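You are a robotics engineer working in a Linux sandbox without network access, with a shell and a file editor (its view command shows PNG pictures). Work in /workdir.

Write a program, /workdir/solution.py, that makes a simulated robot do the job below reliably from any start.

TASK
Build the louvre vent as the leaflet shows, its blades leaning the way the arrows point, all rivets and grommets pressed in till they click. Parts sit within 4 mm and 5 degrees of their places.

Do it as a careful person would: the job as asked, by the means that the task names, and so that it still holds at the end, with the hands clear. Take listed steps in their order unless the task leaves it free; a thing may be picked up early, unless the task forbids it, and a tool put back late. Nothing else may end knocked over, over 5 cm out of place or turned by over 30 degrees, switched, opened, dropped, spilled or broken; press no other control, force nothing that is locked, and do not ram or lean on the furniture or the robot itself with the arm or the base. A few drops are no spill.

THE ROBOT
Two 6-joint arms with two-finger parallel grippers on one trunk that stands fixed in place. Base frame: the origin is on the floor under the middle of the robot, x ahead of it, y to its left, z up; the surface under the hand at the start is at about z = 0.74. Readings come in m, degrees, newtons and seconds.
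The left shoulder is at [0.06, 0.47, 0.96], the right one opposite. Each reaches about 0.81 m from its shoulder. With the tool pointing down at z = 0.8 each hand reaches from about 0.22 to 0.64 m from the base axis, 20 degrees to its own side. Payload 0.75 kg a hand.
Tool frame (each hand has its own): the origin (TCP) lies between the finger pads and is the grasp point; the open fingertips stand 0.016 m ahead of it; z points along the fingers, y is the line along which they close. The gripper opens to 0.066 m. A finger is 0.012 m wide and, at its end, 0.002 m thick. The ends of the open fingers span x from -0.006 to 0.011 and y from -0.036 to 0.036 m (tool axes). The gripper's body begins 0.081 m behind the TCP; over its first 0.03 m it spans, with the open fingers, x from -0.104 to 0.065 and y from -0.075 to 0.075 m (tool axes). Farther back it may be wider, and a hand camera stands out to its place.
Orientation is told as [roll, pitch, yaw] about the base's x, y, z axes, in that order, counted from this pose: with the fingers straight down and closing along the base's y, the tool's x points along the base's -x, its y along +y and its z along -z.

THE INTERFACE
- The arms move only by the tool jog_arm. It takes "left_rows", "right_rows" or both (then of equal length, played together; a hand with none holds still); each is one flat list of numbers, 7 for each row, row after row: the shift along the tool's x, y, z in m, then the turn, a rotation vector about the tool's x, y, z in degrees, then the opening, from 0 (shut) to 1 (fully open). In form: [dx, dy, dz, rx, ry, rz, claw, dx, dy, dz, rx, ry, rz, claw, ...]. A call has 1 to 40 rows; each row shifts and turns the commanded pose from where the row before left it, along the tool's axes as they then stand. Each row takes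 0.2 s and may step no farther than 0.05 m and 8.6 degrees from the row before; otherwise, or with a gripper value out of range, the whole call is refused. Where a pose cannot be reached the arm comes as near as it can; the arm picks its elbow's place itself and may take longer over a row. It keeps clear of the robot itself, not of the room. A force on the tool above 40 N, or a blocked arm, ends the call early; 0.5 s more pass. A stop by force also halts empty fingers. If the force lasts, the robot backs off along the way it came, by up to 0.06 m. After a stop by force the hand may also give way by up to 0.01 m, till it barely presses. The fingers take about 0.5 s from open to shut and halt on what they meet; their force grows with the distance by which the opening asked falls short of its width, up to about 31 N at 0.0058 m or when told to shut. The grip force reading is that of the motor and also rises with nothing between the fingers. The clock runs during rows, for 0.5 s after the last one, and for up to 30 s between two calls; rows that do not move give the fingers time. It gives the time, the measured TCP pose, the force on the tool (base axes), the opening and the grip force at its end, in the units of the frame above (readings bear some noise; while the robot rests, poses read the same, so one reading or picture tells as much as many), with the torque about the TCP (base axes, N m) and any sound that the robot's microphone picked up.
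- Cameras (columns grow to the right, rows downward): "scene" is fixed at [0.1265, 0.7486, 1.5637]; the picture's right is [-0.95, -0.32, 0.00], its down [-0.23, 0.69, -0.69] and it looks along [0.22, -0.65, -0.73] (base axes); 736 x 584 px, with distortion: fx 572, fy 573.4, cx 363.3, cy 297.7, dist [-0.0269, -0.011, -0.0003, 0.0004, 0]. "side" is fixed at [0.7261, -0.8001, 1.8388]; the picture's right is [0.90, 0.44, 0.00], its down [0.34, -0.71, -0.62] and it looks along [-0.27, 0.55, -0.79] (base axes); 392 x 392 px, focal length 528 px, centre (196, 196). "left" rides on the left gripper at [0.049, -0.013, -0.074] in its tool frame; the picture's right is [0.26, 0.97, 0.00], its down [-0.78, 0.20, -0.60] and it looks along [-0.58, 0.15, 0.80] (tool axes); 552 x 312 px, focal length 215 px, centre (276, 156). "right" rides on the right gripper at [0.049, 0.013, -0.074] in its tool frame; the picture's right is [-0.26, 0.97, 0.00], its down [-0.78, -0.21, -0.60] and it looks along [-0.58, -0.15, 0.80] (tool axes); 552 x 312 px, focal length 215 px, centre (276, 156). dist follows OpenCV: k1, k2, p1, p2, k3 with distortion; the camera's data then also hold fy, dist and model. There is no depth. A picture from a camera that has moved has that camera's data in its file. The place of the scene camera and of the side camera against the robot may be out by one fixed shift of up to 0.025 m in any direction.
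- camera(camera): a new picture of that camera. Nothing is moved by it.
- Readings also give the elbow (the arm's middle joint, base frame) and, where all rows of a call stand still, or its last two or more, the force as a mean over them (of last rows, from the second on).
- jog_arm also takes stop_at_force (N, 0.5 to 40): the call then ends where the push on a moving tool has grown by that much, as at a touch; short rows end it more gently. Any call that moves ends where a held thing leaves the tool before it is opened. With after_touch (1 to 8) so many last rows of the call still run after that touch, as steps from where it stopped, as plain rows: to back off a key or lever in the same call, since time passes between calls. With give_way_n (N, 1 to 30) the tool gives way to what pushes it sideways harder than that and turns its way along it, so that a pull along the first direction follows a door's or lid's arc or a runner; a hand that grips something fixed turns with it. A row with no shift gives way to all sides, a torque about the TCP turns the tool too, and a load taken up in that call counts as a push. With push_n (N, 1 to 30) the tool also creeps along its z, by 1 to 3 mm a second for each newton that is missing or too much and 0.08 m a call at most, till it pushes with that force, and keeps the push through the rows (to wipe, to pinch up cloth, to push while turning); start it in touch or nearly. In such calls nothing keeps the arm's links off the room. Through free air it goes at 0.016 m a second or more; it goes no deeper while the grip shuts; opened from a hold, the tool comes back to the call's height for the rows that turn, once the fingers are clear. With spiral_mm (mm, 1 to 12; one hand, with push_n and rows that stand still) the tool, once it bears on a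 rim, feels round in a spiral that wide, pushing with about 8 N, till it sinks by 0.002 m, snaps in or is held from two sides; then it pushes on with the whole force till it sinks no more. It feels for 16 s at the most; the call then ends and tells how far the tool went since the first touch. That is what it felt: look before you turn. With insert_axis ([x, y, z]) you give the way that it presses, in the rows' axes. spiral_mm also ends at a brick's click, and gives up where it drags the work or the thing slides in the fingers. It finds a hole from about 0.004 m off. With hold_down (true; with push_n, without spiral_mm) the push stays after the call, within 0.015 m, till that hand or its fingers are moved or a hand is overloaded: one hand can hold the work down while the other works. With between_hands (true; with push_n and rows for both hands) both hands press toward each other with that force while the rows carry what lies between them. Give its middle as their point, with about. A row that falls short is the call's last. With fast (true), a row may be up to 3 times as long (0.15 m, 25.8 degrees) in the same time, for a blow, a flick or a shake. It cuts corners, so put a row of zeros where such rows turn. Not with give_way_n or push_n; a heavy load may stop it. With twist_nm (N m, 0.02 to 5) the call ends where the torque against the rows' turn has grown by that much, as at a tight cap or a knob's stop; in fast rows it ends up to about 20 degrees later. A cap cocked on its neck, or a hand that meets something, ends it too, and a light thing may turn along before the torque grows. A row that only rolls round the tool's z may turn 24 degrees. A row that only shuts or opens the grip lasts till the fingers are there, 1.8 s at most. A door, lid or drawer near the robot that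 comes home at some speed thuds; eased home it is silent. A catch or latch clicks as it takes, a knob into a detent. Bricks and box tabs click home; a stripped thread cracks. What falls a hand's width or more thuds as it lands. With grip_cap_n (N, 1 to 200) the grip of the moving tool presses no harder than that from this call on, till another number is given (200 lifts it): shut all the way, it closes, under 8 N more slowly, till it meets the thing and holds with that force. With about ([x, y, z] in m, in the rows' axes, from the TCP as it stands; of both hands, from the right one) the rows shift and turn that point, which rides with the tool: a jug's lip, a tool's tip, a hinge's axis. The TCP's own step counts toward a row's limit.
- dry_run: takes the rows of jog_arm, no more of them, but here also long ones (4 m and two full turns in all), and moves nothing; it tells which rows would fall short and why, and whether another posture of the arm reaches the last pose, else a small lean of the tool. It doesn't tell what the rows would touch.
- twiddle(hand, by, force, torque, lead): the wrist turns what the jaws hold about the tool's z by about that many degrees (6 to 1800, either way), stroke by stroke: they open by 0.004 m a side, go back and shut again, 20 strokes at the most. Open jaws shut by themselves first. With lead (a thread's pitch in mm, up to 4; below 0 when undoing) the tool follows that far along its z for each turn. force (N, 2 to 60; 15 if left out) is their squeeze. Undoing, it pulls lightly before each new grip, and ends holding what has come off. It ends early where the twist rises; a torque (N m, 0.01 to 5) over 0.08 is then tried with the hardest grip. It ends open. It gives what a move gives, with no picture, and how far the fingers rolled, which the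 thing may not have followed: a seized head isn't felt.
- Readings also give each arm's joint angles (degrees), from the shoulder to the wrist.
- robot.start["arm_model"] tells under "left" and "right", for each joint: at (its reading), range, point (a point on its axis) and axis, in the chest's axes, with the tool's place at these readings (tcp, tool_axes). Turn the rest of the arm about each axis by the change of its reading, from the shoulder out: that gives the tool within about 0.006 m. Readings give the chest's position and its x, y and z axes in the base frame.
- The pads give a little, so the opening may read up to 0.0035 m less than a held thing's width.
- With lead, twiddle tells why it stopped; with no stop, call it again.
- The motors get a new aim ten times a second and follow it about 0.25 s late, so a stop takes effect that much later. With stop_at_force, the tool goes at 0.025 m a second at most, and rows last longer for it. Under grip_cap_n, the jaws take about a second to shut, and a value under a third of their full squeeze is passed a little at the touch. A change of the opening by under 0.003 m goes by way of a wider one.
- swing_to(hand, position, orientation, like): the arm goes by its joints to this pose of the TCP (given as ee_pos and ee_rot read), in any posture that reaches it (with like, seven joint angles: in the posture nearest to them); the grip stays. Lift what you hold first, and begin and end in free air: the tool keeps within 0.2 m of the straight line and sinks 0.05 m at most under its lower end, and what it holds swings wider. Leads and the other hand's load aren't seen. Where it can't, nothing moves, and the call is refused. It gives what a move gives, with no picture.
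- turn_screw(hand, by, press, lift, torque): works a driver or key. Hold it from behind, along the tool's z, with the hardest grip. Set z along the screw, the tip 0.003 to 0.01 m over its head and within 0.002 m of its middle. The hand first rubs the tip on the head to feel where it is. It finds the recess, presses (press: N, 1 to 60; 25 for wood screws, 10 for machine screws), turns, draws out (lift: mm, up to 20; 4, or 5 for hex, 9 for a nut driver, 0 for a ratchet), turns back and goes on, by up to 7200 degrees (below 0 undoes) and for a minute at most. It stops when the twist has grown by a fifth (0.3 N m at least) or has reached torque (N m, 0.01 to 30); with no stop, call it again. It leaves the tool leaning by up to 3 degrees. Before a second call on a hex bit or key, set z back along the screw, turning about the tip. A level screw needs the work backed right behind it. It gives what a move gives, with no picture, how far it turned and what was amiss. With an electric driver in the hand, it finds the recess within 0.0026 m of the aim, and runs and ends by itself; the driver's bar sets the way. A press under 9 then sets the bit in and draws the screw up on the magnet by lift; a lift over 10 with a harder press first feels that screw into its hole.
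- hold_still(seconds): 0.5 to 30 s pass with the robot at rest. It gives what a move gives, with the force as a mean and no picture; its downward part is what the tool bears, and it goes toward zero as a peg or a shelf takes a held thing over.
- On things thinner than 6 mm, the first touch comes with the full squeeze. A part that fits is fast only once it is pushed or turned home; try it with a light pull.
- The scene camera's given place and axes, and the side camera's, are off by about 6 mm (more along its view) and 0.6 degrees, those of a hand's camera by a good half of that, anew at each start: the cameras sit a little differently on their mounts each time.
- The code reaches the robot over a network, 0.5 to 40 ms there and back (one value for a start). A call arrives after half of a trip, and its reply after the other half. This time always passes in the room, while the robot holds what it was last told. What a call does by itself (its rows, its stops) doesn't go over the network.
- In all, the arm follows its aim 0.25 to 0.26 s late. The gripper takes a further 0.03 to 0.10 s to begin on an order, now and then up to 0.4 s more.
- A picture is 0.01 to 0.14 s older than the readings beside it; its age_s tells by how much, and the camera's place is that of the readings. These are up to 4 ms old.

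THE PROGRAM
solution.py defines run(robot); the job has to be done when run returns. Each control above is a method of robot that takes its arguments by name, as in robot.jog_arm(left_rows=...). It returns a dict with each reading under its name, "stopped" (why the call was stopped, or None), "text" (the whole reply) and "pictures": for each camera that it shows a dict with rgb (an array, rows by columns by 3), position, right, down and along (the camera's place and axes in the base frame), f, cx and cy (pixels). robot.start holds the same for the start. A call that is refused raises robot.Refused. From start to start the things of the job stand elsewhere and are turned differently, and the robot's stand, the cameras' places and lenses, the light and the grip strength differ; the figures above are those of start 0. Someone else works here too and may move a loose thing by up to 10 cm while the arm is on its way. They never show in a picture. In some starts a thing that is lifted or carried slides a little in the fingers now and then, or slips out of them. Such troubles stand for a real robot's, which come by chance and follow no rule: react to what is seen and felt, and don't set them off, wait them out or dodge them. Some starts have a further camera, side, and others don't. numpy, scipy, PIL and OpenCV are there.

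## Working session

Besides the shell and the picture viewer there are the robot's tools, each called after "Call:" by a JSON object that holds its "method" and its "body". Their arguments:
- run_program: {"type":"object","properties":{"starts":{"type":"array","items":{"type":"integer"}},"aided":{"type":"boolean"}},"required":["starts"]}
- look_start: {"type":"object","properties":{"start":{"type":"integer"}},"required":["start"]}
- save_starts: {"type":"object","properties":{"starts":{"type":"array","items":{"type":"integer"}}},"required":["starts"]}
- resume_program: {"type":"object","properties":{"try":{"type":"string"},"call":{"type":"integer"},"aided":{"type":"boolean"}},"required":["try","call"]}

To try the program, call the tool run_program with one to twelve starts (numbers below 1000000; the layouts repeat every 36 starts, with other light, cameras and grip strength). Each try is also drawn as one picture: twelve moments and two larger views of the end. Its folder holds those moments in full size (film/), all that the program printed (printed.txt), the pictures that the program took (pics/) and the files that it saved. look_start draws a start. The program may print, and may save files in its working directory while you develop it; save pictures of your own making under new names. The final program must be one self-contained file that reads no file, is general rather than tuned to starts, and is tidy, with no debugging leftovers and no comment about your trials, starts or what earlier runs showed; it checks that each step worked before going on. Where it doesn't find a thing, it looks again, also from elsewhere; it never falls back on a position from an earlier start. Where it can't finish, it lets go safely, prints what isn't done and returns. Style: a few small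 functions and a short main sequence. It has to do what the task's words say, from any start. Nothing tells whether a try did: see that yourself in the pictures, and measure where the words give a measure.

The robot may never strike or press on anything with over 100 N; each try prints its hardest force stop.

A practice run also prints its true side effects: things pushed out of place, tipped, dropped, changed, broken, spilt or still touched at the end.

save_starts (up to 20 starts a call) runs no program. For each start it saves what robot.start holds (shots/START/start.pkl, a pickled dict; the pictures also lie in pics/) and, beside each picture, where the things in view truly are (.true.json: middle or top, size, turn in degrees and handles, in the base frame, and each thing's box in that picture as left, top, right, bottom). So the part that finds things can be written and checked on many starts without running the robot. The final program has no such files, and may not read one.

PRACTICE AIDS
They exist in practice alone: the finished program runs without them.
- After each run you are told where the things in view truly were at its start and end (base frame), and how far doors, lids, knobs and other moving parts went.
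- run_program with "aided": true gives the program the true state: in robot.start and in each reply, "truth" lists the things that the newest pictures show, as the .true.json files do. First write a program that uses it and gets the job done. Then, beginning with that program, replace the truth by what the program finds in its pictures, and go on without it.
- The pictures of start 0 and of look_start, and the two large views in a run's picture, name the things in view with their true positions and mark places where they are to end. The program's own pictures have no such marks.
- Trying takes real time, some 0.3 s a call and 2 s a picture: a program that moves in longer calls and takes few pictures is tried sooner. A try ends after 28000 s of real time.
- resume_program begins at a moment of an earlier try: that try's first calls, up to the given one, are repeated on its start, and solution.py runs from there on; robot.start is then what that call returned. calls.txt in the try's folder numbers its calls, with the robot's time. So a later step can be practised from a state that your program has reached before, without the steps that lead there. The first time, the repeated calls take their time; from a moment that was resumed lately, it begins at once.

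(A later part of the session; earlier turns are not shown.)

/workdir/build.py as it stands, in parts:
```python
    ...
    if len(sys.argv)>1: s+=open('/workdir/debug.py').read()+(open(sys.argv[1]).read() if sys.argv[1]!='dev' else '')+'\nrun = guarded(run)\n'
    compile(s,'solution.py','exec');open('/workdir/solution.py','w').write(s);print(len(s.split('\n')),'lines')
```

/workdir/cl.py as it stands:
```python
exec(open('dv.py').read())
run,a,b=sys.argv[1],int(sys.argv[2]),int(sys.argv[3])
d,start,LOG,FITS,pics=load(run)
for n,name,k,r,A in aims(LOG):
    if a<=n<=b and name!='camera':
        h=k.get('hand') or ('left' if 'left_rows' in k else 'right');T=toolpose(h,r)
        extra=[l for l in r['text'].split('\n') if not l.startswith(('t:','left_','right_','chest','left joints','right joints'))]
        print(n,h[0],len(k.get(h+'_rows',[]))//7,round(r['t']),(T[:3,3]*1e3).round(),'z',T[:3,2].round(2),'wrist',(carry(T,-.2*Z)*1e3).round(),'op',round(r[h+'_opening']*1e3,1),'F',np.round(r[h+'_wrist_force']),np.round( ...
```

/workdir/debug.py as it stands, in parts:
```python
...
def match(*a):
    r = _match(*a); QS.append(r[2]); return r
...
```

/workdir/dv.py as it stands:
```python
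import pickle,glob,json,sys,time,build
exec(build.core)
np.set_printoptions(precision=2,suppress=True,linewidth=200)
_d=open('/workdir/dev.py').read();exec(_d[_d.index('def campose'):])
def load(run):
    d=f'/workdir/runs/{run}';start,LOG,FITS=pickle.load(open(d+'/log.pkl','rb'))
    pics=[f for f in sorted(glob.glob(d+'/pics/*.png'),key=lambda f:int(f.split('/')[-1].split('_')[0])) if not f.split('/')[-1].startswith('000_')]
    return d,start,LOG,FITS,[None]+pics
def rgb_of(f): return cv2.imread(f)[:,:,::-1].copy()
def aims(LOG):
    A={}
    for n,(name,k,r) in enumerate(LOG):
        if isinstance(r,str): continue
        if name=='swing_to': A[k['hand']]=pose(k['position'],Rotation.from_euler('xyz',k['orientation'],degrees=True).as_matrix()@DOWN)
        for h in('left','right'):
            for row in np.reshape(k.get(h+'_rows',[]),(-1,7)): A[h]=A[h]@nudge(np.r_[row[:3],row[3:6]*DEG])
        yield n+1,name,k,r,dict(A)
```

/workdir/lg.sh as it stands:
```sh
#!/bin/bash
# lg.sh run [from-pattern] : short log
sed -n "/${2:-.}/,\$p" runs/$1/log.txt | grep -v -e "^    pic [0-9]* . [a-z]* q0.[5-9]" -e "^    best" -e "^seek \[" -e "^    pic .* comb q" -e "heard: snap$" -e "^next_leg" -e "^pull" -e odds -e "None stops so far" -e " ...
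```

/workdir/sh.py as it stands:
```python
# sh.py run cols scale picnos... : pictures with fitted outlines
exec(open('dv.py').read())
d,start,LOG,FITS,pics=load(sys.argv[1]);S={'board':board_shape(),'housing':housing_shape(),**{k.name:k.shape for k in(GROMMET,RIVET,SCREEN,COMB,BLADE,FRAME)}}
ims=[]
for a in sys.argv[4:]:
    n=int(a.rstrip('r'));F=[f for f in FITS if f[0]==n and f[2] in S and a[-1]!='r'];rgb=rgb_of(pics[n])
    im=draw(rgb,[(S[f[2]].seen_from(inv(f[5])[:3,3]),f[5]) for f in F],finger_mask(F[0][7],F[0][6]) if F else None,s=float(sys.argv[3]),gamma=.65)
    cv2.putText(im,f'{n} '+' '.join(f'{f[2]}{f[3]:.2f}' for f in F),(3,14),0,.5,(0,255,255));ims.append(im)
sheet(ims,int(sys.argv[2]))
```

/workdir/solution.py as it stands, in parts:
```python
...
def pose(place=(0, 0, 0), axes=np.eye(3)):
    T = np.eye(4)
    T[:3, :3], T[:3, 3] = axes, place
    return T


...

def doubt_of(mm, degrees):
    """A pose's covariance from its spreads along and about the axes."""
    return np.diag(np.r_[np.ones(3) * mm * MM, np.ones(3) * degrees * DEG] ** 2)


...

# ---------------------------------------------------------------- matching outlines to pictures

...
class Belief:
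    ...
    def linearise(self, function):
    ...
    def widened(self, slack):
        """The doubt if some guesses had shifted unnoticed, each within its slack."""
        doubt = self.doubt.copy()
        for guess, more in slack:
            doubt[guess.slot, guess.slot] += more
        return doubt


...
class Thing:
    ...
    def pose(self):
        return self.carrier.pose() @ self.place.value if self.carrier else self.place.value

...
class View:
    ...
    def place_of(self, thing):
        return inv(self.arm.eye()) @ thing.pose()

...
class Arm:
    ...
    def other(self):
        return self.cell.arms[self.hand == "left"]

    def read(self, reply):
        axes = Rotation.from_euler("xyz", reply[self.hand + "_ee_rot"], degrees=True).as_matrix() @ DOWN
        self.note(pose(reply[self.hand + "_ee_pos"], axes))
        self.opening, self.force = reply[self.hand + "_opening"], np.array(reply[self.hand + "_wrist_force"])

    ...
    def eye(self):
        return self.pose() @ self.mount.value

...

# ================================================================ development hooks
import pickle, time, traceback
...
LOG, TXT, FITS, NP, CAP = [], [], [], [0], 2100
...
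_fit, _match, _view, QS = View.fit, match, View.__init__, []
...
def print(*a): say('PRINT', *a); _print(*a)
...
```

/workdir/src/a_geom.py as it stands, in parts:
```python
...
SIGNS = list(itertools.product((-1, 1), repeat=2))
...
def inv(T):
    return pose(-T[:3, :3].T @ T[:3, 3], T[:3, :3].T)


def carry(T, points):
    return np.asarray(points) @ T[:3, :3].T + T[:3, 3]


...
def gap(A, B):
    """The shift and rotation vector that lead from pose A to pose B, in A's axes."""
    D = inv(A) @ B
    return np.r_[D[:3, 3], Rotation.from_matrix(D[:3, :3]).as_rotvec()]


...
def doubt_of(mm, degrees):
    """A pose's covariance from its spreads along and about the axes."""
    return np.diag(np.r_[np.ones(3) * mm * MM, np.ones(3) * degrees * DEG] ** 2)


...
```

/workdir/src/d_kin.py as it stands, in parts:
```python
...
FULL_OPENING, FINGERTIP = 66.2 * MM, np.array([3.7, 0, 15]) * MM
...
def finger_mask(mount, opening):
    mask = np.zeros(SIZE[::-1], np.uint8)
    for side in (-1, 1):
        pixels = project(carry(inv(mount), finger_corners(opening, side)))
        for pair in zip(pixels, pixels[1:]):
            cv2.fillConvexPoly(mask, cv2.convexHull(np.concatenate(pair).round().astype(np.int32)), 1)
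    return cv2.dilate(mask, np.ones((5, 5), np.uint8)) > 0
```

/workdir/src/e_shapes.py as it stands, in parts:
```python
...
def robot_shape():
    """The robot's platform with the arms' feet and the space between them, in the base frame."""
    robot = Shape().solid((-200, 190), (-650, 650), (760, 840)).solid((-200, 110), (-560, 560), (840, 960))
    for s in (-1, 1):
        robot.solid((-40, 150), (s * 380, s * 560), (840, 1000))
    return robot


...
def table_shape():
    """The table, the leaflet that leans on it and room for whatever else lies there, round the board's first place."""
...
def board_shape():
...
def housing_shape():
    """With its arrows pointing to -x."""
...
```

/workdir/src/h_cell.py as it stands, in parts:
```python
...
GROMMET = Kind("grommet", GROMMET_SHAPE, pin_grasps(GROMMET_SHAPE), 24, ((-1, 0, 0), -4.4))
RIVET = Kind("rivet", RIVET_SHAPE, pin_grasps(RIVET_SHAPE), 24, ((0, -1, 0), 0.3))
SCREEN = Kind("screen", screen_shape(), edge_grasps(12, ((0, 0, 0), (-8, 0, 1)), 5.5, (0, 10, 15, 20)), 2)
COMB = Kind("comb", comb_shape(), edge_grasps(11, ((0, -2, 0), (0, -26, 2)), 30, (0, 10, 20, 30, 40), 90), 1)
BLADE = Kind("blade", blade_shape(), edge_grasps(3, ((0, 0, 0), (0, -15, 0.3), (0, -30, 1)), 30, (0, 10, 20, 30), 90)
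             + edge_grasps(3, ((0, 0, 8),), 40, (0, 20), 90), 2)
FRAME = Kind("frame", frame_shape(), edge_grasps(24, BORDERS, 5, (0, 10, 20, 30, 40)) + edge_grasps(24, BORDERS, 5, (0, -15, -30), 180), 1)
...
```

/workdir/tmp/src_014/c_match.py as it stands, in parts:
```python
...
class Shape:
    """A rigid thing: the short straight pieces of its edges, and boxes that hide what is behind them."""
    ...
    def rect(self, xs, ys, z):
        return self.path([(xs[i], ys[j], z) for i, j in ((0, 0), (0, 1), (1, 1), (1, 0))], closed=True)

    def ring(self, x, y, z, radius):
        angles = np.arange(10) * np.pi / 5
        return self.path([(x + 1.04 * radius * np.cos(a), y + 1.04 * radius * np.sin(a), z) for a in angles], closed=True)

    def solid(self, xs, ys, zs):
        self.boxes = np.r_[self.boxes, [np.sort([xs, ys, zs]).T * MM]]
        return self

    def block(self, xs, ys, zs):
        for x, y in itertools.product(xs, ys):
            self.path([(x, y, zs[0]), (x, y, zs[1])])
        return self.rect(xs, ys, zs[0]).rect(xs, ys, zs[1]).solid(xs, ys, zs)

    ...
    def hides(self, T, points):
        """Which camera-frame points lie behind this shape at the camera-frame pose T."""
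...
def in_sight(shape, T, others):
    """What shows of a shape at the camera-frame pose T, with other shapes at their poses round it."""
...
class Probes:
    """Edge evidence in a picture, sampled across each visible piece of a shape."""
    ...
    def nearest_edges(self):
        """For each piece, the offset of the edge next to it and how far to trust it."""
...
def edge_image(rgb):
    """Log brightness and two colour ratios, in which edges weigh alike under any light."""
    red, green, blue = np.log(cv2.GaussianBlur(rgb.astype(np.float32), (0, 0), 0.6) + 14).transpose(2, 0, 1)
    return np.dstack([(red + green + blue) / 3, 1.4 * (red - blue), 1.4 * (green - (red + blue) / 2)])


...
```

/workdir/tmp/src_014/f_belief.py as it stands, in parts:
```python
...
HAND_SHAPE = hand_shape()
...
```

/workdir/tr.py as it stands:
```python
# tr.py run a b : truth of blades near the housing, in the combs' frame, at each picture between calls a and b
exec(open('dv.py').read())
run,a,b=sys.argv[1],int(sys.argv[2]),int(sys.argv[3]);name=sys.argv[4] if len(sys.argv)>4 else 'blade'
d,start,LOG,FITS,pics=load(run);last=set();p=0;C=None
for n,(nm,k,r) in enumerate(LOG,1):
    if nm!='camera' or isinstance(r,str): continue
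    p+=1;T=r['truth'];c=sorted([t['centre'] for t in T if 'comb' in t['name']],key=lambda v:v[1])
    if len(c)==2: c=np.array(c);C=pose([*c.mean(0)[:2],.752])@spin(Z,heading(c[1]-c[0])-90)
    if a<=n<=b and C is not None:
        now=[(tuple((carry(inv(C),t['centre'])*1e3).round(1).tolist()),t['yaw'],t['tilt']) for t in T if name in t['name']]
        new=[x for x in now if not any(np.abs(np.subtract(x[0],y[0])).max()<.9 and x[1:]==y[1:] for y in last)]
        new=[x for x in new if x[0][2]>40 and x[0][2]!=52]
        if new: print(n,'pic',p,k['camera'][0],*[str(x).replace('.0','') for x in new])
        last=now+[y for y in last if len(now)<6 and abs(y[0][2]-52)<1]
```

```bash
cd /workdir; ./lg.sh 015_start102 | grep -v "^cramped\|sitlag" | awk '/^next_move.*grommet/{exit} {print}' | tail -n +14 | head -70;  ./lg.sh 015_start102 | grep -v "^cramped\|sitlag" | tail -32
```

```text
next_move [68 t187] rivet left cost 0.8 lean 10>10 from [-239.1 263.9 12.2] to [-150 189.9 14] final True
next_move [68 t187] rivet left cost 0.8 lean 10>10 from [-239.1 263.9 12.2] to [-150 189.9 14] final True
take_hold [76 t201] True rivet opening 13.5 err [-0.3 -1 -0.1 0.1 -0.2 -0.1]
 lined [85 t214] [-0.4 0.2 -0.8 0.1 0 0.3]
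 at 7 lag 0.8 [0.3 -1 0 -0.1 0 0.1] F [0 -1 1]
 at 3 lag 1.3 [-0.3 -0.4 1.2 -0.2 -0.1 0.1] F [1 -1 2]
 at 0 lag 1.1 [1.1 -0.5 1.1 -0.1 -0.3 0.2] F [-3 3 2]
sits [92 t222] True rivet [0.4 -0.4 0.4 0 -0.3 0]
next_move [92 t222] rivet left cost 1.2 lean 10>10 from [-252 350.9 0.1] to [-150 299.9 14] final True
next_move [92 t222] rivet left cost 1.2 lean 10>10 from [-252 350.9 0.1] to [-150 299.9 14] final True
take_hold [100 t234] True rivet opening 13.7 err [-0.6 -0.3 0 0.1 -0.1 0]
TROUBLE [105 t241] put the rivet is not seen over its place
PRINT the rivet is not seen over its place; that was attempt 1
recover [105 t241] 
put_back [105 t241] 
next_move [119 t268] rivet left cost 1.4 lean 10>10 from [-252.5 350.6 0.8] to [-150 244.9 14] final True
take_hold [128 t287] True rivet opening 13.6 err [-0.2 0.5 0.5 0.1 -0.1 -0.3]
 lined [136 t302] [0.9 0 0.6 0 -0.2 0.2]
 at 7 lag 0.6 [-0.8 -0.2 -0.1 -0.1 0 0.2] F [1 0 3]
 at 3 lag 0.7 [0.5 -0.7 -0.5 0 0.1 0.2] F [-7 5 2]
 at 0 lag 0.4 [-0.4 -0.3 -0.1 -0.2 -0.2 -0.3] F [-3 0 5]
sits [143 t309] True rivet [-0.2 0.5 0.1 -0.3 0.2 0]
next_move [143 t309] rivet left cost 0.6 lean 10>10 from [-162.4 132.6 11.9] to [-150 299.9 14] final True
next_move [143 t309] rivet left cost 0.6 lean 10>10 from [-162.4 132.6 11.9] to [-150 299.9 14] final True
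take_hold [150 t320] True rivet opening 13.4 err [-0.9 -0.8 -0.2 -0.1 -0.1 -0.3]
 lined [156 t329] [-0.1 -0.3 0.1 -0.3 -0.2 0.4]
 at 7 lag 0.6 [0.6 -0.4 -1.1 -0.3 -0.2 0.5] F [-3 2 2]
 at 3 lag 0.5 [-0.4 0.4 -1.2 0.4 0 0.1] F [-2 2 2]
 at 0 lag 0.5 [-0.5 -0.4 -1.6 0.1 0 0] F [1 -2 2]
sits [163 t336] True rivet [-0.7 0.3 -0.1 -0.2 -0.1 0]
take_hold [172 t358] True board opening 14.1 err [-0.2 -0.1 1.4 0.1 0 -0.1]
take_hold [191 t392] True board opening 14.1 err [0.2 0 1 -0.1 0 -0.1]
slide_board [201 t405] [-5.5 -1 0 0 0 -0.1] board [468.4 -20.2 752.5] 1.3
seek [201 t405] [[-149.0, 358.0, 14.0, 1.0, 166], [-150.0, 189.0, 14.0, 1.0, -44], [-151.0, 245.0, 14.0, 1.0, 91], [-151.0, 300.0, 14.0, 1.0, 46]]
next_move [201 t405] rivet left cost 1.3 lean 10>10 from [-149.3 357.9 14.3] to [-150 354.9 14] final True
next_move [201 t405] rivet left cost 1.3 lean 10>10 from [-149.3 357.9 14.3] to [-150 354.9 14] final True
 pic 54 l rivet q0.30 [0 0 0 0 0 0]
take_hold [203 t412] False rivet opening 24.2 err [11 -1.7 -51.9 0.4 0.4 0.1]
TROUBLE [203 t412] pick the rivet is not where it was
PRINT the rivet is not where it was; that was attempt 1
recover [203 t412] 
seek [213 t443] [[-150.0, 353.0, 24.0, -1.0, 0]]
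next_move [213 t443] rivet left cost 25.6 lean 50>40 from [-150.1 353.3 24] to [10 290 7.3] final False
take_hold [223 t482] True rivet opening 13.4 err [-0.6 0.2 1.1 0.1 0 -0.1]
 lined [229 t495] [-0.5 -0.1 -0.8 -0.1 -0.1 0.1]
 at 0 lag 0.3 [-0.1 -0.4 -0.5 -0.2 0 0.1] F [-5 0 3]
sits [234 t500] True rivet [0.6 0.3 0.7 -0.1 0.1 0]
next_move [234 t500] rivet left cost 5.2 lean 50>40 from [9.8 289.3 8] to [-150 354.9 14] final True
 pic 64 l rivet q0.48 [0.4 -1.1 0.8 -0.1 0.2 0]
take_hold [242 t519] True rivet opening 13.7 err [-0.5 0.4 -0.9 0.2 0 0.1]
 lined [252 t538] [-0.2 -0.5 -0.3 0 0 0.1]
 at 7 lag 0.7 [0.3 -0.9 0.2 -0.1 -0.3 0.1] F [-1 0 2]
 at 3 lag 0.6 [-0.4 -0.6 -0.4 0 -0.1 0.1] F [-4 3 2]
 at 0 lag 1.8 [-0.1 -0.4 1.8 0 0 0] F [-8 1 8]
sits [259 t545] True rivet [0.4 0 0.7 -0.1 0.1 0]
 at 7 lag 4.8 [0.9 -1.7 4.7 -0.7 -0.3 0] F [1 -2 3]
 at 7 lag 0.6 [0 0.8 -0.6 0 -0.1 0] F [3 -5 4]
 at 3 lag 1.5 [0.9 -0.8 1.4 -0.3 0 0.1] F [-6 13 1]
 at 0 lag 1.4 [1.5 -0.9 1.2 -0.3 -0.2 0.2] F [0 -1 2]
sits [1086 t1751] True rivet [0.1 -0.5 -0.2 -0.1 -0.1 0]
next_move [1086 t1751] rivet left cost 3.0 lean 30>30 from [-150.7 299.6 14] to [94 62 12] final True
take_hold [1094 t1767] True rivet opening 13.4 err [-0.9 -0.1 0.4 0.3 -0.3 0.2]
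 lined [1105 t1786] [0.6 0.4 0.3 0.1 -0.3 -0.1]
 at 7 lag 0.7 [0.3 0 0.7 -0.2 -0.3 -0.1] F [1 -2 2]
 at 3 lag 1.5 [0.1 -0.2 1.5 -0.1 -0.1 -0.1] F [-4 4 1]
 at 0 lag 1.6 [0.9 -0.7 1.5 -0.4 -0.2 0.4] F [3 -2 0]
sits [1114 t1796] True rivet [0.1 -0.4 -0.3 0.1 -0.1 0]
next_move [1114 t1796] rivet left cost 1.3 lean 10>10 from [-149.7 354.6 14.7] to [-94 62 12] final True
take_hold [1122 t1812] True rivet opening 13.6 err [-1.4 0.3 -0.7 0.2 -0.3 -0.2]
 lined [1131 t1826] [-0.4 0.3 0.4 -0.1 -0.1 0]
 at 7 lag 0.8 [0.9 -0.2 0.7 -0.2 0 -0.1] F [-1 0 2]
 at 3 lag 3.0 [0.4 -0.2 2.9 -0.4 0 -0.1] F [0 -1 3]
 at 3 lag 1.2 [-0.3 1.5 0.2 0 0.1 -0.2] F [0 -1 2]
 at 0 lag 1.1 [0 -0.3 1 -0.2 0 -0.1] F [-1 2 0]
thumb [1142 t1839] 
 !1153 t1854.5 stopped in row 4 (left hand): the force on the tool passed its limit at 43 N (the readings are from after the stop); the commanded pose is now the measured
TROUBLE [1153 t1854] press the left arm was stopped
PRINT the left arm was stopped; that was attempt 1
recover [1153 t1854] 
next_move [1159 t1864] rivet right cost 0.8 lean 10>10 from [-95.2 62 65] to [-94 62 12] final True
 pic 384 r rivet q0.19 [0 0 0 0 0 0]
take_hold [1163 t1881] False rivet opening 24.5 err [-10.4 -4.8 -48.6 0.4 0 -0.1]
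TROUBLE [1163 t1881] pick the rivet is not where it was
PRINT the rivet is not where it was; that was attempt 2
recover [1163 t1881] 
 pic 402 r frame q0.40 [0 0 0 0 0 0]
^^^
```

```bash
cd /workdir; export OMP_NUM_THREADS=1 OPENBLAS_NUM_THREADS=1; awk '/call 1122 /{p=1} p' runs/015_start102/log.txt | grep -v "all q\|housing q" | head -32 | cut -c1-140; python3 cl.py 015_start102 1131 1156 | cut -c1-130; python3 tr.py 015_start102 1120 1170 rivet;  grep -B6 "call 105 " runs/015_start102/log.txt | head -8; python3 sh.py 015_start102 2 1.6 381 382 384 54
```

```text
take_hold -> [call 1122 t1812] True rivet opening 13.6 err [-1.4  0.3 -0.7  0.2 -0.3 -0.2] q [ 37.1  12.  136.7 -20.2  27.4  96.8]
    pic 381 l frame q0.71 [-0.1  0.1 -0.2  0.   0.2  0.1]
    pic 381 l rivet q0.52/0.55 [-0.8  0.8  0.4 -1.9 -0.6 -0.1]
cramped -> [call 1125 t1819] False [ 0.2 -0.2 -0.6  0.1 -2.2 -0.2]
    pic 382 l frame q0.70 [-0.1  0.1 -0.1  0.   0.   0. ]
    pic 382 l rivet q0.59/0.59 [-0.1  0.1  0.  -0.5 -0.1 -0. ]
  lined [call 1131 t1826] [-0.4  0.3  0.4 -0.1 -0.1  0. ] aside [0. 0.] waist -55
  at 7 lag 0.8 [ 0.9 -0.2  0.7 -0.2  0.  -0.1] F [-1. -0.  2.]
  at 3 lag 3.0 [ 0.4 -0.2  2.9 -0.4 -0.  -0.1] F [ 0. -1.  3.]
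  at 3 lag 1.2 [-0.3  1.5  0.2 -0.   0.1 -0.2] F [ 0. -1.  2.]
  at 0 lag 1.1 [ 0.  -0.3  1.  -0.2  0.  -0.1] F [-1.  2.  0.]
thumb [call 1142 t1839] 
  ! call 1153 t1854.5 stopped in row 4 (left hand): the force on the tool passed its limit at 43 N (the readings are from after the stop); t
TROUBLE [call 1153 t1854] press the left arm was stopped
PRINT the left arm was stopped; that was attempt 1
recover [call 1153 t1854] 
  ! call 1154 t1855.8 None stops so far: 1, the hardest at 43 N
  ! call 1155 t1857.5 None stops so far: 1, the hardest at 43 N
  ! call 1156 t1860.8 None stops so far: 1, the hardest at 43 N
  ! call 1157 t1861.6 None stops so far: 1, the hardest at 43 N
  ! call 1158 t1864.1 None stops so far: 1, the hardest at 43 N
    pic 383 l frame q0.74 [-0.3  0.1 -0.1 -0.   0.1 -0. ]
next_move -> [call 1159 t1864] rivet right cost 0.8 lean 10>10 from [-95.2  62.   65. ] to [-94.  62.  12.] final True
  ! call 1160 t1871.6 None stops so far: 1, the hardest at 43 N
  ! call 1161 t1880.5 None stops so far: 1, the hardest at 43 N
  ! call 1162 t1881.3 None stops so far: 1, the hardest at 43 N
    pic 384 r frame q0.73 [-0. -0.  0.  0.  0. -0.]
    pic 384 r rivet q0.19 [0. 0. 0. 0. 0. 0.]
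take_hold -> [call 1163 t1881] False rivet opening 24.5 err [-10.4  -4.8 -48.6   0.4   0.   -0.1] q [ 61.4  52.1  41.  -11.3  81.2  42.7]
TROUBLE [call 1163 t1881] pick the rivet is not where it was
PRINT the rivet is not where it was; that was attempt 2
recover [call 1163 t1881] 
1131 l 4 1826 [368.  22. 857.] z [ 0.21 -0.17 -0.96] wrist [ 325.   56. 1049.] op 13.6 F [ 1. -3.  0.] [57 34  0 80 -7 51 28] el [
1132 l 4 1828 [369.  22. 849.] z [ 0.21 -0.17 -0.96] wrist [ 327.   56. 1042.] op 13.6 F [-1. -0.  2.] [57 35  0 80 -6 50 28] el [
1133 l 3 1829 [369.  22. 847.] z [ 0.21 -0.17 -0.96] wrist [ 326.   56. 1040.] op 13.6 F [ 0. -1.  3.] [57 35  0 80 -6 49 28] el [
1134 l 2 1830 [368.  23. 844.] z [ 0.21 -0.17 -0.96] wrist [ 326.   57. 1037.] op 13.6 F [ 0. -1.  2.] [57 36  0 81 -6 49 28] el [
1135 l 2 1831 [368.  22. 842.] z [ 0.21 -0.17 -0.96] wrist [ 326.   56. 1035.] op 13.6 F [-1.  2.  0.] [57 36  0 81 -6 49 28] el [
1136 l 2 1832 [368.  22. 842.] z [ 0.21 -0.17 -0.96] wrist [ 326.   55. 1034.] op 13.8 F [ 0. -0.  6.] [57 36  0 81 -7 49 28] el [
1137 l 2 1833 [368.  22. 842.] z [ 0.21 -0.17 -0.96] wrist [ 326.   55. 1034.] op 13.7 F [ 4. -5. 10.] [57 36  0 81 -7 49 29] el [
1138 l 2 1834 [368.  22. 841.] z [ 0.21 -0.17 -0.96] wrist [ 326.   56. 1034.] op 13.7 F [ 2. -3. 16.] [57 36  0 81 -7 49 28] el [
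1139 l 2 1835 [368.  22. 842.] z [ 0.21 -0.17 -0.96] wrist [ 326.   56. 1034.] op 13.7 F [ 3. -3.  8.] [57 36  0 81 -6 49 28] el [
1140 l 3 1836 [368.  24. 839.] z [ 0.21 -0.16 -0.96] wrist [ 326.   57. 1032.] op 19.4 F [ 2. -2.  2.] [57 36  0 81 -7 49 28] el [
1141 l 6 1838 [368.  23. 870.] z [ 0.21 -0.16 -0.96] wrist [ 326.   55. 1063.] op 19.4 F [ 3. -6. -0.] [57 34  0 79 -6 53 28] el [
1142 l 4 1839 [368.  24. 882.] z [ 0.21 -0.16 -0.96] wrist [ 325.   55. 1075.] op 39.7 F [ 0.  0. -1.] [57 33  0 78 -7 55 28] el [
1143 l 3 1841 [367.  23. 883.] z [ 0.21 -0.16 -0.96] wrist [ 325.   55. 1075.] op 0.2 F [-1.  0. -1.] [57 33  0 78 -6 55 28] el [ 
1144 l 6 1842 [369.  22. 877.] z [ 0.22 -0.17 -0.96] wrist [ 325.   57. 1069.] op 0.2 F [-0.  1. -1.] [57 33  0 79 -6 53 28] el [ 
1145 l 5 1844 [371.  20. 862.] z [ 0.22 -0.18 -0.96] wrist [ 326.   55. 1053.] op 0.2 F [ 1. -2.  6.] [57 34  0 79 -7 51 28] el [ 
1146 l 4 1845 [372.  19. 862.] z [ 0.23 -0.18 -0.96] wrist [ 326.   55. 1053.] op 0.2 F [-0.  1.  8.] [57 34  0 79 -7 50 28] el [ 
1147 l 4 1847 [370.  20. 862.] z [ 0.23 -0.18 -0.96] wrist [ 325.   55. 1053.] op 0.2 F [ 1. -3. 10.] [57 34  0 80 -7 50 28] el [ 
1148 l 4 1848 [370.  19. 861.] z [ 0.23 -0.18 -0.96] wrist [ 324.   55. 1053.] op 0.2 F [0. 0. 8.] [58 34  0 80 -7 50 29] el [ 178
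1149 l 4 1849 [370.  20. 861.] z [ 0.23 -0.18 -0.96] wrist [ 325.   56. 1053.] op 0.2 F [ 0.  2. 11.] [57 34  0 80 -7 50 28] el [ 
1150 l 4 1851 [369.  21. 861.] z [ 0.23 -0.18 -0.96] wrist [ 324.   56. 1053.] op 0.2 F [ 2. -1. 12.] [57 34  0 80 -7 50 29] el [ 
1151 l 4 1852 [370.  20. 861.] z [ 0.23 -0.18 -0.96] wrist [ 324.   57. 1052.] op 0.2 F [-3.  5. 27.] [58 34  0 80 -7 50 29] el [ 
1152 l 4 1853 [369.  21. 860.] z [ 0.23 -0.18 -0.96] wrist [ 324.   57. 1052.] op 0.2 F [-2.  4. 37.] [58 34  0 80 -7 50 29] el [ 
1153 l 4 1854 [370.  21. 860.] z [ 0.23 -0.18 -0.96] wrist [ 323.   58. 1052.] op 0.2 F [-1.  0. -0.] [57 34  0 81 -7 50 29] el [ 
1154 l 3 1856 [370.  21. 860.] z [ 0.23 -0.18 -0.96] wrist [ 323.   58. 1051.] op 5.9 F [ 1. -0.  1.] [57 34  0 81 -7 50 29] el [ 
1155 l 6 1858 [371.  19. 899.] z [ 0.24 -0.2  -0.95] wrist [ 323.   59. 1089.] op 5.9 F [ 1. -0. -0.] [57 31  0 78 -7 54 28] el [ 
1156 l 8 1861 [370.  20. 956.] z [ 0.24 -0.2  -0.95] wrist [ 322.   61. 1145.] op 65.7 F [-2.  1. -2.] [57 27  0 73 -6 62 27] el [
1125 pic 381 l ((-96, 65, 112), -108, 177) ((93, 62, 64), -54, 0) ((-94, -62, 64), 47, 0)
1127 pic 382 l ((-95, 62, 90), -107, 177)
1159 pic 383 l ((-81, 46, 74), -50, 102)
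    pic 33 l board q0.51 [-0.  0.  0. -0.  0. -0.]
    pic 33 l rivet q0.59/0.63 [-0.5  0.  -0.5 -0.4 -0.1  0. ]
cramped -> [call 103 t239] False [-1.  -0.2 -0.5 -0.2  0.1 -0.1]
    pic 34 l all q0.48/0.50 [-0.1 -0.2 -0.  -0.  -0.  -0. ]
    pic 34 l board q0.46 [0. 0. 0. 0. 0. 0.]
    pic 34 l rivet q0.61/0.62 [ 0.2 -0.2 -0.2 -1.  -1.2  0. ]
TROUBLE [call 105 t241] put the rivet is not seen over its place
PRINT the rivet is not seen over its place; that was attempt 1
```

View /workdir/tmp/a.png

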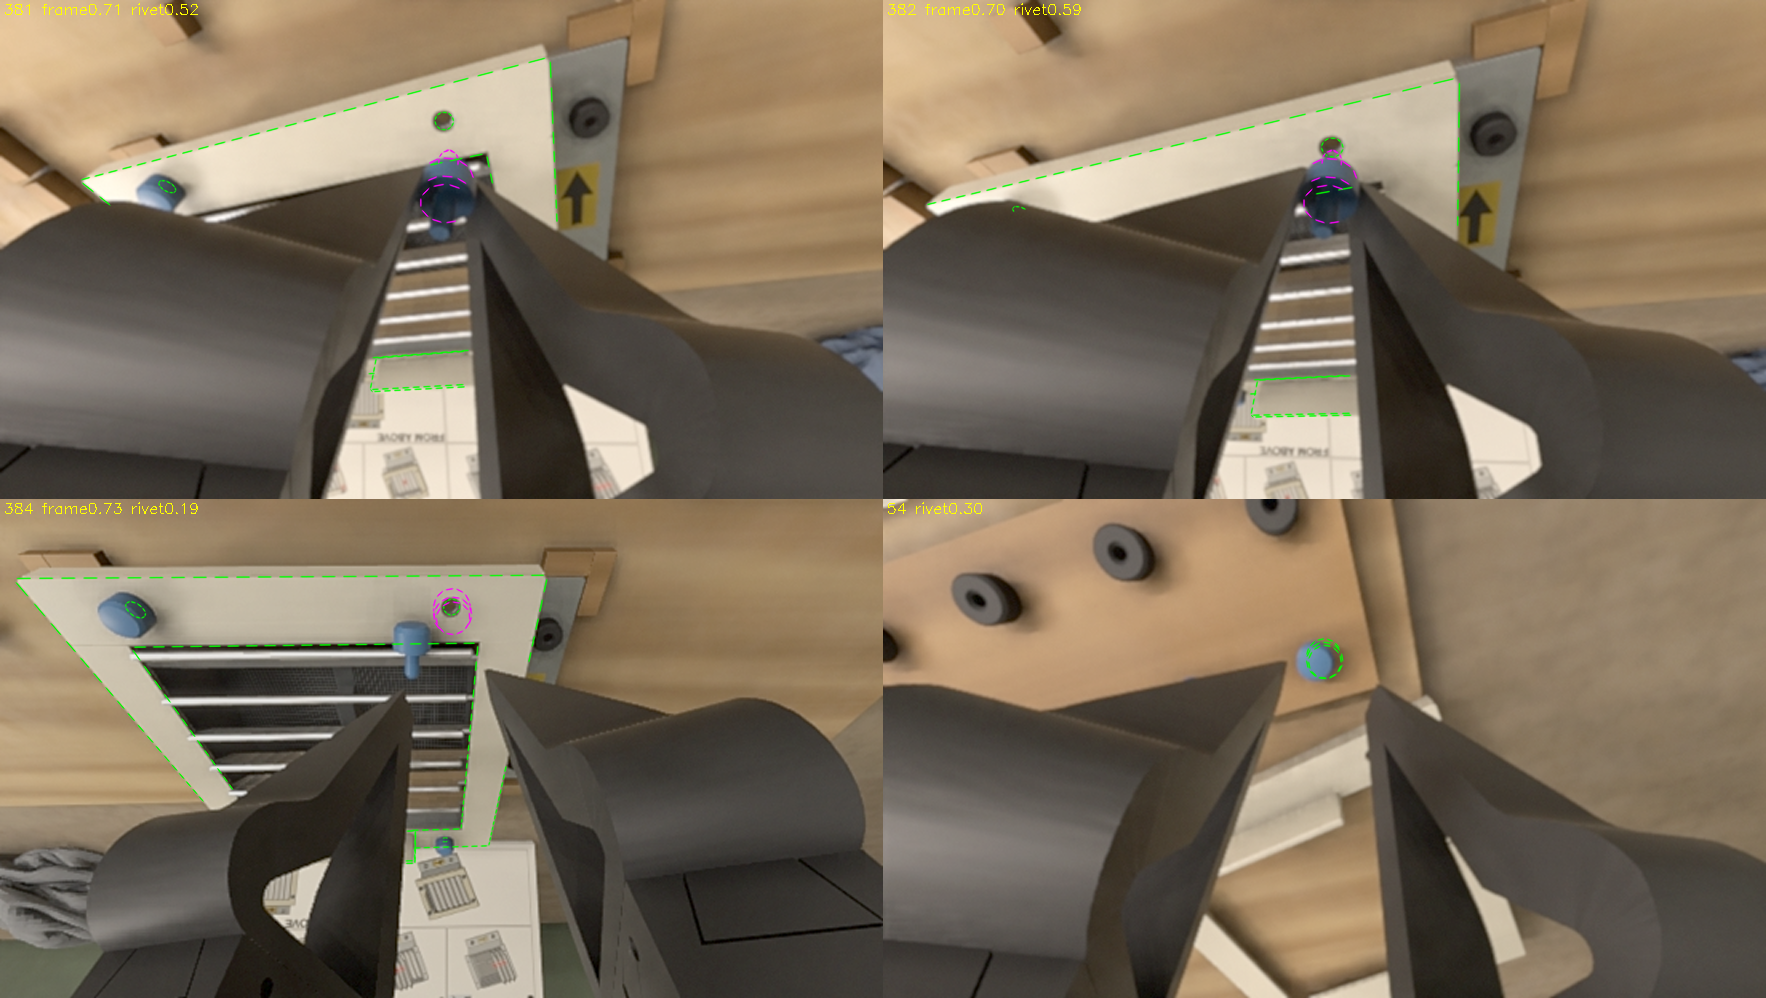

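```bash
cd /workdir; export OMP_NUM_THREADS=1 OPENBLAS_NUM_THREADS=1; cp -r src tmp/src_015; cat build.py ed.py; cat > replay.py <<'E'
# replay.py run... : replays a try with its own program and records every fit's inputs in tmp/rec_RUN.pkl
import sys,pickle,glob,cv2,numpy as np,time
class End(BaseException): pass
def replay(run):
    d=f'/workdir/runs/{run}';start,LOG,FITS=pickle.load(open(d+'/log.pkl','rb'))
    pics=[f for f in sorted(glob.glob(d+'/pics/*.png'),key=lambda f:int(f.split('/')[-1].split('_')[0])) if not f.split('/')[-1].startswith('000_')]
    src=open(d+'/solution.py').read();src=src[:src.index('# ======')]
    G={};exec(src,G);G['print']=lambda *a:0
    class R:
        class Refused(Exception): pass
        n=p=0
        def __getattr__(s,name):
            def call(**k):
                if s.n>=len(LOG) or LOG[s.n][0]!=name: raise End
                r=LOG[s.n][2];s.n+=1
                if isinstance(r,str): raise s.Refused(r)
                if name=='camera':
                    r=dict(r,pictures={c:dict(p,rgb=cv2.imread(pics[s.p])[:,:,::-1].copy()) for c,p in r['pictures'].items()});s.p+=1
                return r
            return call
    robot=R();robot.start=start;REC=[];V=G['View'];_fit,_init=V.fit,V.__init__
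    def init(self,arm): _init(self,arm);self.number=robot.p
    def fit(self,shape,function,others=(),slack=()):
        b=self.cell.belief;prior,slopes=b.linearise(function);k=G['doubt_of'](0.2,0.1)
        things=self.cell.things;name=next((t.name for t in things if t.shape is shape),'all')
        T=[(t.name,self.place_of(t),getattr(t.carrier,'name',getattr(t.carrier,'hand',None)),t in self.cell.landmarks) for t in things]
        rec=dict(pic=self.number,file=pics[self.number-1],hand=self.arm.hand,name=name,prior=prior,tight=slopes@b.doubt@slopes.T+k,wide=slopes@b.widened(slack)@slopes.T+k if slack else None,
                 flexed=slopes@b.widened([(self.arm.flex,G['doubt_of'](3,.5))])@slopes.T+k,things=T,other=G['inv'](self.arm.eye())@self.arm.other().pose(),mount=self.arm.mount.value,opening=self.arm.opening,eye=self.arm.eye())
        rec['ok']=_fit(self,shape,function,others,slack);rec['post']=function();REC.append(rec);return rec['ok']
    V.fit,V.__init__=fit,init;t=time.time()
    try: G['run'](robot)
    except End: pass
    print(run,robot.n,'of',len(LOG),len(REC),round(time.time()-t),flush=True);pickle.dump(REC,open(f'/workdir/tmp/rec_{run}.pkl','wb'))
for run in sys.argv[1:]: replay(run)
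E
(python3 replay.py 015_start74 015_start91 015_start97 015_start75 015_start80 015_start78 > tmp/r1.txt 2>&1 &); timeout 560 python3 replay.py 015_start102 015_start85 ; cat tmp/r1.txt
```

```text
import glob,sys
core=''.join(open(f).read() for f in sorted(glob.glob('/workdir/src/*.py')))
if __name__=='__main__':
    s=core
    if len(sys.argv)>1: s+=open('/workdir/debug.py').read()+(open(sys.argv[1]).read() if sys.argv[1]!='dev' else '')+'\nrun = guarded(run)\n'
    compile(s,'solution.py','exec');open('/workdir/solution.py','w').write(s);print(len(s.split('\n')),'lines')
import re
class F:
    def __init__(s,n): import glob; s.p=glob.glob(f'/workdir/src/{n}_*.py')[0] if len(n)==1 else n; s.s=open(s.p).read()
    def __enter__(s): return s
    def __exit__(s,t,*a):
        if t is None: open(s.p,'w').write(s.s)
    def rep(s,a,b):
        assert s.s.count(a)==1,(s.s.count(a),a); s.s=s.s.replace(a,b)
    def span(s,name,indent=''):
        m=re.search(r'^%s(def|class) %s\b.*?(?=\n\n%s|\n?\Z)'%(indent,name,r'\n' if not indent else r'(?:\n|    def )'),s.s,re.S|re.M); assert m,name; return m.span()
    def fn(s,name,new,indent=''):
        a,b=s.span(name,indent)
        if not new: s.s=s.s[:a].rstrip('\n')+s.s[b:]
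        else: s.s=s.s[:a]+new.strip('\n')+s.s[b:]
    def me(s,name,new): s.fn(name,new,'    ')
015_start102 1229 of 1229 1457 504
015_start74 374 of 374 193 241
```

```bash
cd /workdir; export OMP_NUM_THREADS=1 OPENBLAS_NUM_THREADS=1; cat > t24.py <<'E'
exec(open('dv.py').read())
def mk(p):
    ox,oy,ix,iy,t,h,r,hx,hy,t0,t1,ty,th=p
    f=Shape().rect((-ox,ox),(-oy,oy),12).rect((-ix,ix),(-iy,iy),12).rect((-ix,ix),(-iy,iy),12-t).rect((-ox,ox),(-oy,oy),12-h).block((t0,t1),(-ty,ty),(12,th))
    for s in(-1,1):
        f.solid((s*ix,s*ox),(-oy,oy),(12-t,12)).solid((-ox,ox),(s*iy,s*oy),(12-t,12)).solid((-ox,ox),(s*96,s*oy),(12-h,12)).solid((s*104,s*ox),(-oy,oy),(12-h,12))
    for s,u in SIGNS: f.ring(s*hx,u*hy,12,r)
    return f
names='ox oy ix iy t h r hx hy t0 t1 ty th'.split()
p=np.array([106,98.2,78,74,3,11.9,3.6,94,62,79,83,39,35.9])
SH={'robot':robot_shape(),'table':table_shape(),'board':board_shape(),'housing':housing_shape(),**{k.name:k.shape for k in(GROMMET,RIVET,SCREEN,COMB,BLADE,FRAME)}}
D=[]
for run in sys.argv[1:]:
    REC=pickle.load(open(f'tmp/rec_{run}.pkl','rb'))
    R=[r for r in REC if r['name']=='frame' and r['ok']]
    for r in R[::max(1,len(R)//40)]:
        D.append([edge_image(rgb_of(r['file'])),finger_mask(r['mount'],r['opening']),r['post'],[(SH[n],T) for n,T,_,_ in r['things'] if n!='frame' and len(SH[n].edges)]+[(HAND_SHAPE,r['other'])]])
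print(len(D))
for it in range(4):
    S=mk(p);dS=[]
    for k in range(len(p)):
        e=mk(p+np.eye(len(p))[k]*1e-4).edges;dS.append((e-S.edges).mean(1)/1e-4)
    dS=np.array(dS);H=np.eye(len(p))*2.;g=np.zeros(len(p));Q=[]
    for d in D:
        im,bl,T,oth=d
        T,_,q=match(im,bl,in_sight(S,T,oth),T,doubt_of(1,.3));d[2]=T;Q.append(q)
        pr=Probes(im,bl,S,T,4)
        if pr.count<20: continue
        mid=carry(T,S.edges[pr.index].mean(1));vis=~np.any([o.hides(P,mid) for o,P in oth],0)
        off,tr=pr.nearest_edges();tr=tr*vis
        A=np.einsum('nj,knj->nk',pr.jacobian[:,:3],dS[:,pr.index]);J=pr.jacobian
        W=np.linalg.inv((J.T*tr)@J+np.linalg.inv(doubt_of(2,.5)));B=(A.T*tr)@J
        H+=(A.T*tr)@A-B@W@B.T;g+=(A.T*tr)@off-B@W@((J.T*tr)@off)
    H[0,0]+=1e4;p=p+1.3*np.linalg.solve(H,g);print(np.mean(Q).round(3),dict(zip(names,p.round(2).tolist())),flush=True)
print(np.sqrt(np.diag(np.linalg.inv(H))))
E
sleep 200; cat tmp/r1.txt; ls tmp/rec*; python3 t24.py 015_start102
```

```text
015_start74 374 of 374 193 241
015_start91 542 of 542 241 355
tmp/rec_015_start102.pkl
tmp/rec_015_start74.pkl
tmp/rec_015_start91.pkl
57
0.716 {'ox': 106.0, 'oy': 98.01, 'ix': 78.13, 'iy': 73.9, 't': 2.43, 'h': 11.08, 'r': 3.55, 'hx': 93.68, 'hy': 61.62, 't0': 78.59, 't1': 82.85, 'ty': 37.85, 'th': 35.99}
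0.726 {'ox': 106.0, 'oy': 97.98, 'ix': 78.23, 'iy': 73.88, 't': 2.37, 'h': 11.19, 'r': 3.58, 'hx': 93.64, 'hy': 61.59, 't0': 78.7, 't1': 82.88, 'ty': 37.65, 'th': 35.97}
0.725 {'ox': 106.0, 'oy': 97.96, 'ix': 78.23, 'iy': 73.85, 't': 2.34, 'h': 11.2, 'r': 3.59, 'hx': 93.63, 'hy': 61.57, 't0': 78.71, 't1': 82.87, 'ty': 37.49, 'th': 35.95}
0.726 {'ox': 106.0, 'oy': 97.94, 'ix': 78.24, 'iy': 73.84, 't': 2.34, 'h': 11.2, 'r': 3.59, 'hx': 93.62, 'hy': 61.57, 't0': 78.72, 't1': 82.86, 'ty': 37.38, 'th': 35.94}
[0.01 0.09 0.05 0.08 0.06 0.11 0.06 0.09 0.11 0.08 0.12 0.09 0.08]
```

```bash
cd /workdir; export OMP_NUM_THREADS=1 OPENBLAS_NUM_THREADS=1; cat > t25.py <<'E'
# compares ways to locate the camera
exec(open('dv.py').read())
SH={'robot':robot_shape(),'table':table_shape(),'board':board_shape(),'housing':housing_shape(),**{k.name:k.shape for k in(GROMMET,RIVET,SCREEN,COMB,BLADE,FRAME)}}
def merit(im,bl,S,T,prior,before,after):
    pr=Probes(im,bl,S,T,4)
    if pr.count<8: return 0,0,0
    g=gap(prior,T)
    return pr.weight@pr.evidence[:,7:10].max(1),.5*g@np.linalg.solve(before,g),.5*(np.linalg.slogdet(before)[1]-np.linalg.slogdet(after)[1])
def whole(r,pins):
    W=Shape();B=r['prior']
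    for i,(n,T,c,lm) in enumerate(r['things']):
        if lm or pins and n=='grommet' and c not in('left','right'):
            oth=[(SH[m],P) for j,(m,P,_,_) in enumerate(r['things']) if j!=i and len(SH[m].edges)]+[(HAND_SHAPE,r['other'])]
            s=in_sight(SH[n],T,oth);e=s.edges[~s.hides(T,carry(T,s.edges.mean(1)))] if len(s.edges) else s.edges
            W.edges=np.r_[W.edges,carry(inv(B)@T,e)]
    return W
if __name__=='__main__':
  for run in sys.argv[1:]:
    OUT=[]
    for r in pickle.load(open(f'tmp/rec_{run}.pkl','rb')):
        if r['name']!='all': continue
        im,bl=edge_image(rgb_of(r['file'])),finger_mask(r['mount'],r['opening']);tip=carry(inv(r['mount']),FINGERTIP+.03*Z);row=[r['pic'],carry(inv(r['post']),tip)]
        for pins in(0,1):
            W=whole(r,pins)
            for D in(r['tight'],r['wide']):
                T,after,q=match(im,bl,W,r['prior'],D);row.append((carry(inv(T),tip),q,merit(im,bl,W,T,r['prior'],D,after),T,np.sqrt(np.linalg.eigvalsh(after[:3,:3]).max())))
        OUT.append(row)
        P=np.array([x[0] for x in row[2:]])
        if np.ptp(P,axis=0).max()>.002: print(run[4:],r['pic'],*[f"| {np.linalg.norm(x[0]-P[3])*1e3:.1f} q{x[1]*100:.0f} {x[2][0]:.0f},{x[2][1]:.0f},{x[2][2]:.0f}" for x in row[2:]],f'used {np.linalg.norm(row[1]-P[3])*1e3:.1f}',flush=True)
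    pickle.dump(OUT,open(f'tmp/loc_{run}.pkl','wb'));print(run,len(OUT))
E
timeout 570 python3 t25.py 015_start74 015_start91; cat tmp/r1.txt
```

```text
015_start74 374 of 374 193 241
015_start91 542 of 542 241 355
015_start97 267 of 267 135 186Traceback (most recent call last):
  File "/workdir/t25.py", line 26, in <module>
    T,after,q=match(im,bl,W,r['prior'],D);row.append((carry(inv(T),tip),q,merit(im,bl,W,T,r['prior'],D,after),T,np.sqrt(np.linalg.eigvalsh(after[:3,:3]).max())))
              ~~~~~^^^^^^^^^^^^^^^^^^^^^^
  File "<string>", line 217, in match
TypeError: unsupported operand type(s) for +: 'NoneType' and 'float'
```

```bash
cd /workdir; export OMP_NUM_THREADS=1 OPENBLAS_NUM_THREADS=1; sed -i "s/if r\['name'\]!='all': continue/if r['name']!='all' or r['wide'] is None: continue/" t25.py; timeout 570 python3 t25.py 015_start74 015_start91; cat tmp/r1.txt
```

```text
start74 49 | 1.9 q66 61,0,9 | 1.6 q66 59,0,12 | 3.1 q66 67,0,9 | 0.0 q66 66,0,13 used 1.9
start74 52 | 2.5 q66 62,0,9 | 3.0 q66 64,0,13 | 1.0 q66 68,0,10 | 0.0 q65 71,1,14 used 2.4
start74 53 | 1.7 q67 63,0,5 | 2.9 q65 62,0,12 | 1.9 q66 63,0,5 | 0.0 q67 67,0,12 used 1.7
start74 56 | 4.6 q65 67,1,6 | 0.4 q67 73,1,14 | 4.5 q63 77,1,6 | 0.0 q64 78,1,15 used 4.9
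start74 62 | 5.3 q63 67,2,9 | 10.0 q71 80,2,14 | 0.1 q69 134,1,13 | 0.0 q69 134,0,17 used 5.0
start74 63 | 5.4 q60 62,0,5 | 8.3 q66 65,2,14 | 6.8 q47 33,3,7 | 0.0 q68 137,1,18 used 5.3
start74 64 | 5.8 q61 64,1,4 | 7.7 q66 66,2,14 | 5.5 q46 30,0,7 | 0.0 q68 140,1,18 used 5.3
start74 65 | 5.7 q60 63,0,4 | 7.2 q66 68,2,14 | 6.2 q46 29,2,6 | 0.0 q69 138,1,18 used 5.4
start74 66 | 5.6 q59 57,1,4 | 8.5 q65 62,2,13 | 5.8 q44 23,1,6 | 0.0 q68 135,1,18 used 5.1
start74 67 | 5.3 q59 54,0,4 | 7.4 q65 54,2,13 | 5.5 q44 21,1,6 | 0.0 q68 137,1,18 used 5.1
start74 68 | 5.1 q57 42,1,4 | 7.3 q62 41,2,13 | 0.6 q67 129,14,8 | 0.0 q67 133,1,18 used 4.6
start74 69 | 4.8 q55 43,1,4 | 7.5 q61 43,1,13 | 4.9 q43 1,1,6 | 0.0 q67 130,1,18 used 4.3
start74 70 | 4.9 q54 31,1,4 | 8.5 q60 35,2,12 | 4.7 q42 -5,1,6 | 0.0 q68 124,1,18 used 4.4
start74 71 | 4.8 q51 34,1,4 | 7.8 q61 40,1,13 | 4.7 q42 4,1,6 | 0.0 q68 128,0,18 used 4.2
start74 72 | 4.8 q49 24,0,3 | 7.7 q59 29,1,12 | 4.6 q41 -8,0,6 | 0.0 q67 123,1,18 used 4.4
start74 73 | 5.1 q53 33,1,4 | 8.0 q61 40,1,12 | 4.8 q42 5,1,6 | 0.0 q67 128,1,18 used 4.5
start74 74 | 5.1 q47 23,1,3 | 7.0 q59 31,1,12 | 5.0 q39 -11,1,6 | 0.0 q68 124,1,18 used 4.2
start74 80 | 5.9 q61 70,1,9 | 9.3 q68 75,2,14 | 0.1 q68 135,1,13 | 0.0 q68 135,0,17 used 5.7
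start74 81 | 6.0 q59 57,1,5 | 7.1 q64 53,2,13 | 6.1 q46 28,1,7 | 0.0 q67 138,1,18 used 5.9
start74 82 | 5.8 q59 59,0,4 | 8.1 q60 62,0,12 | 6.0 q45 33,1,6 | 0.0 q67 134,1,18 used 5.7
start74 83 | 5.4 q59 53,0,4 | 6.2 q64 55,2,13 | 5.9 q45 24,1,6 | 0.0 q67 129,1,18 used 5.3
start74 84 | 5.4 q58 49,0,4 | 11.6 q58 53,1,12 | 5.6 q44 18,1,6 | 0.0 q67 134,1,18 used 5.2
start74 85 | 5.3 q59 49,0,4 | 6.8 q63 48,2,13 | 5.7 q44 23,2,6 | 0.0 q67 134,1,18 used 5.0
start74 86 | 5.2 q51 31,1,4 | 6.7 q59 37,2,12 | 5.3 q41 -2,1,6 | 0.0 q67 132,1,18 used 4.8
start74 87 | 5.3 q53 37,1,4 | 7.4 q61 41,2,13 | 5.5 q42 8,1,6 | 0.0 q68 133,1,18 used 5.0
start74 88 | 5.3 q47 25,0,3 | 6.4 q57 35,2,12 | 5.7 q39 -8,1,6 | 0.0 q67 130,1,18 used 5.0
015_start74 88
start91 40 | 4.2 q63 51,1,6 | 0.0 q63 50,2,10 | 4.2 q63 51,1,6 | 0.0 q63 50,2,10 used 4.3
start91 50 | 2.4 q63 31,0,5 | 0.0 q63 32,1,8 | 2.4 q63 31,0,5 | 0.0 q63 32,1,8 used 2.6
start91 69 | 2.5 q65 32,0,5 | 0.0 q66 33,1,8 | 2.5 q65 32,0,5 | 0.0 q66 33,1,8 used 2.7
start91 132 | 2.7 q69 62,2,11 | 3.0 q69 63,1,15 | 0.5 q61 55,1,12 | 0.0 q62 54,0,16 used 2.6
start91 143 | 2.2 q69 73,0,11 | 0.0 q68 75,0,15 | 2.2 q69 73,0,11 | 0.0 q68 75,0,15 used 2.3
start91 148 | 4.7 q70 100,0,14 | 0.2 q63 96,1,17 | 4.7 q70 102,0,14 | 0.0 q63 93,0,18 used 4.6
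015_start91 159
015_start74 374 of 374 193 241
015_start91 542 of 542 241 355
015_start97 267 of 267 135 186
```

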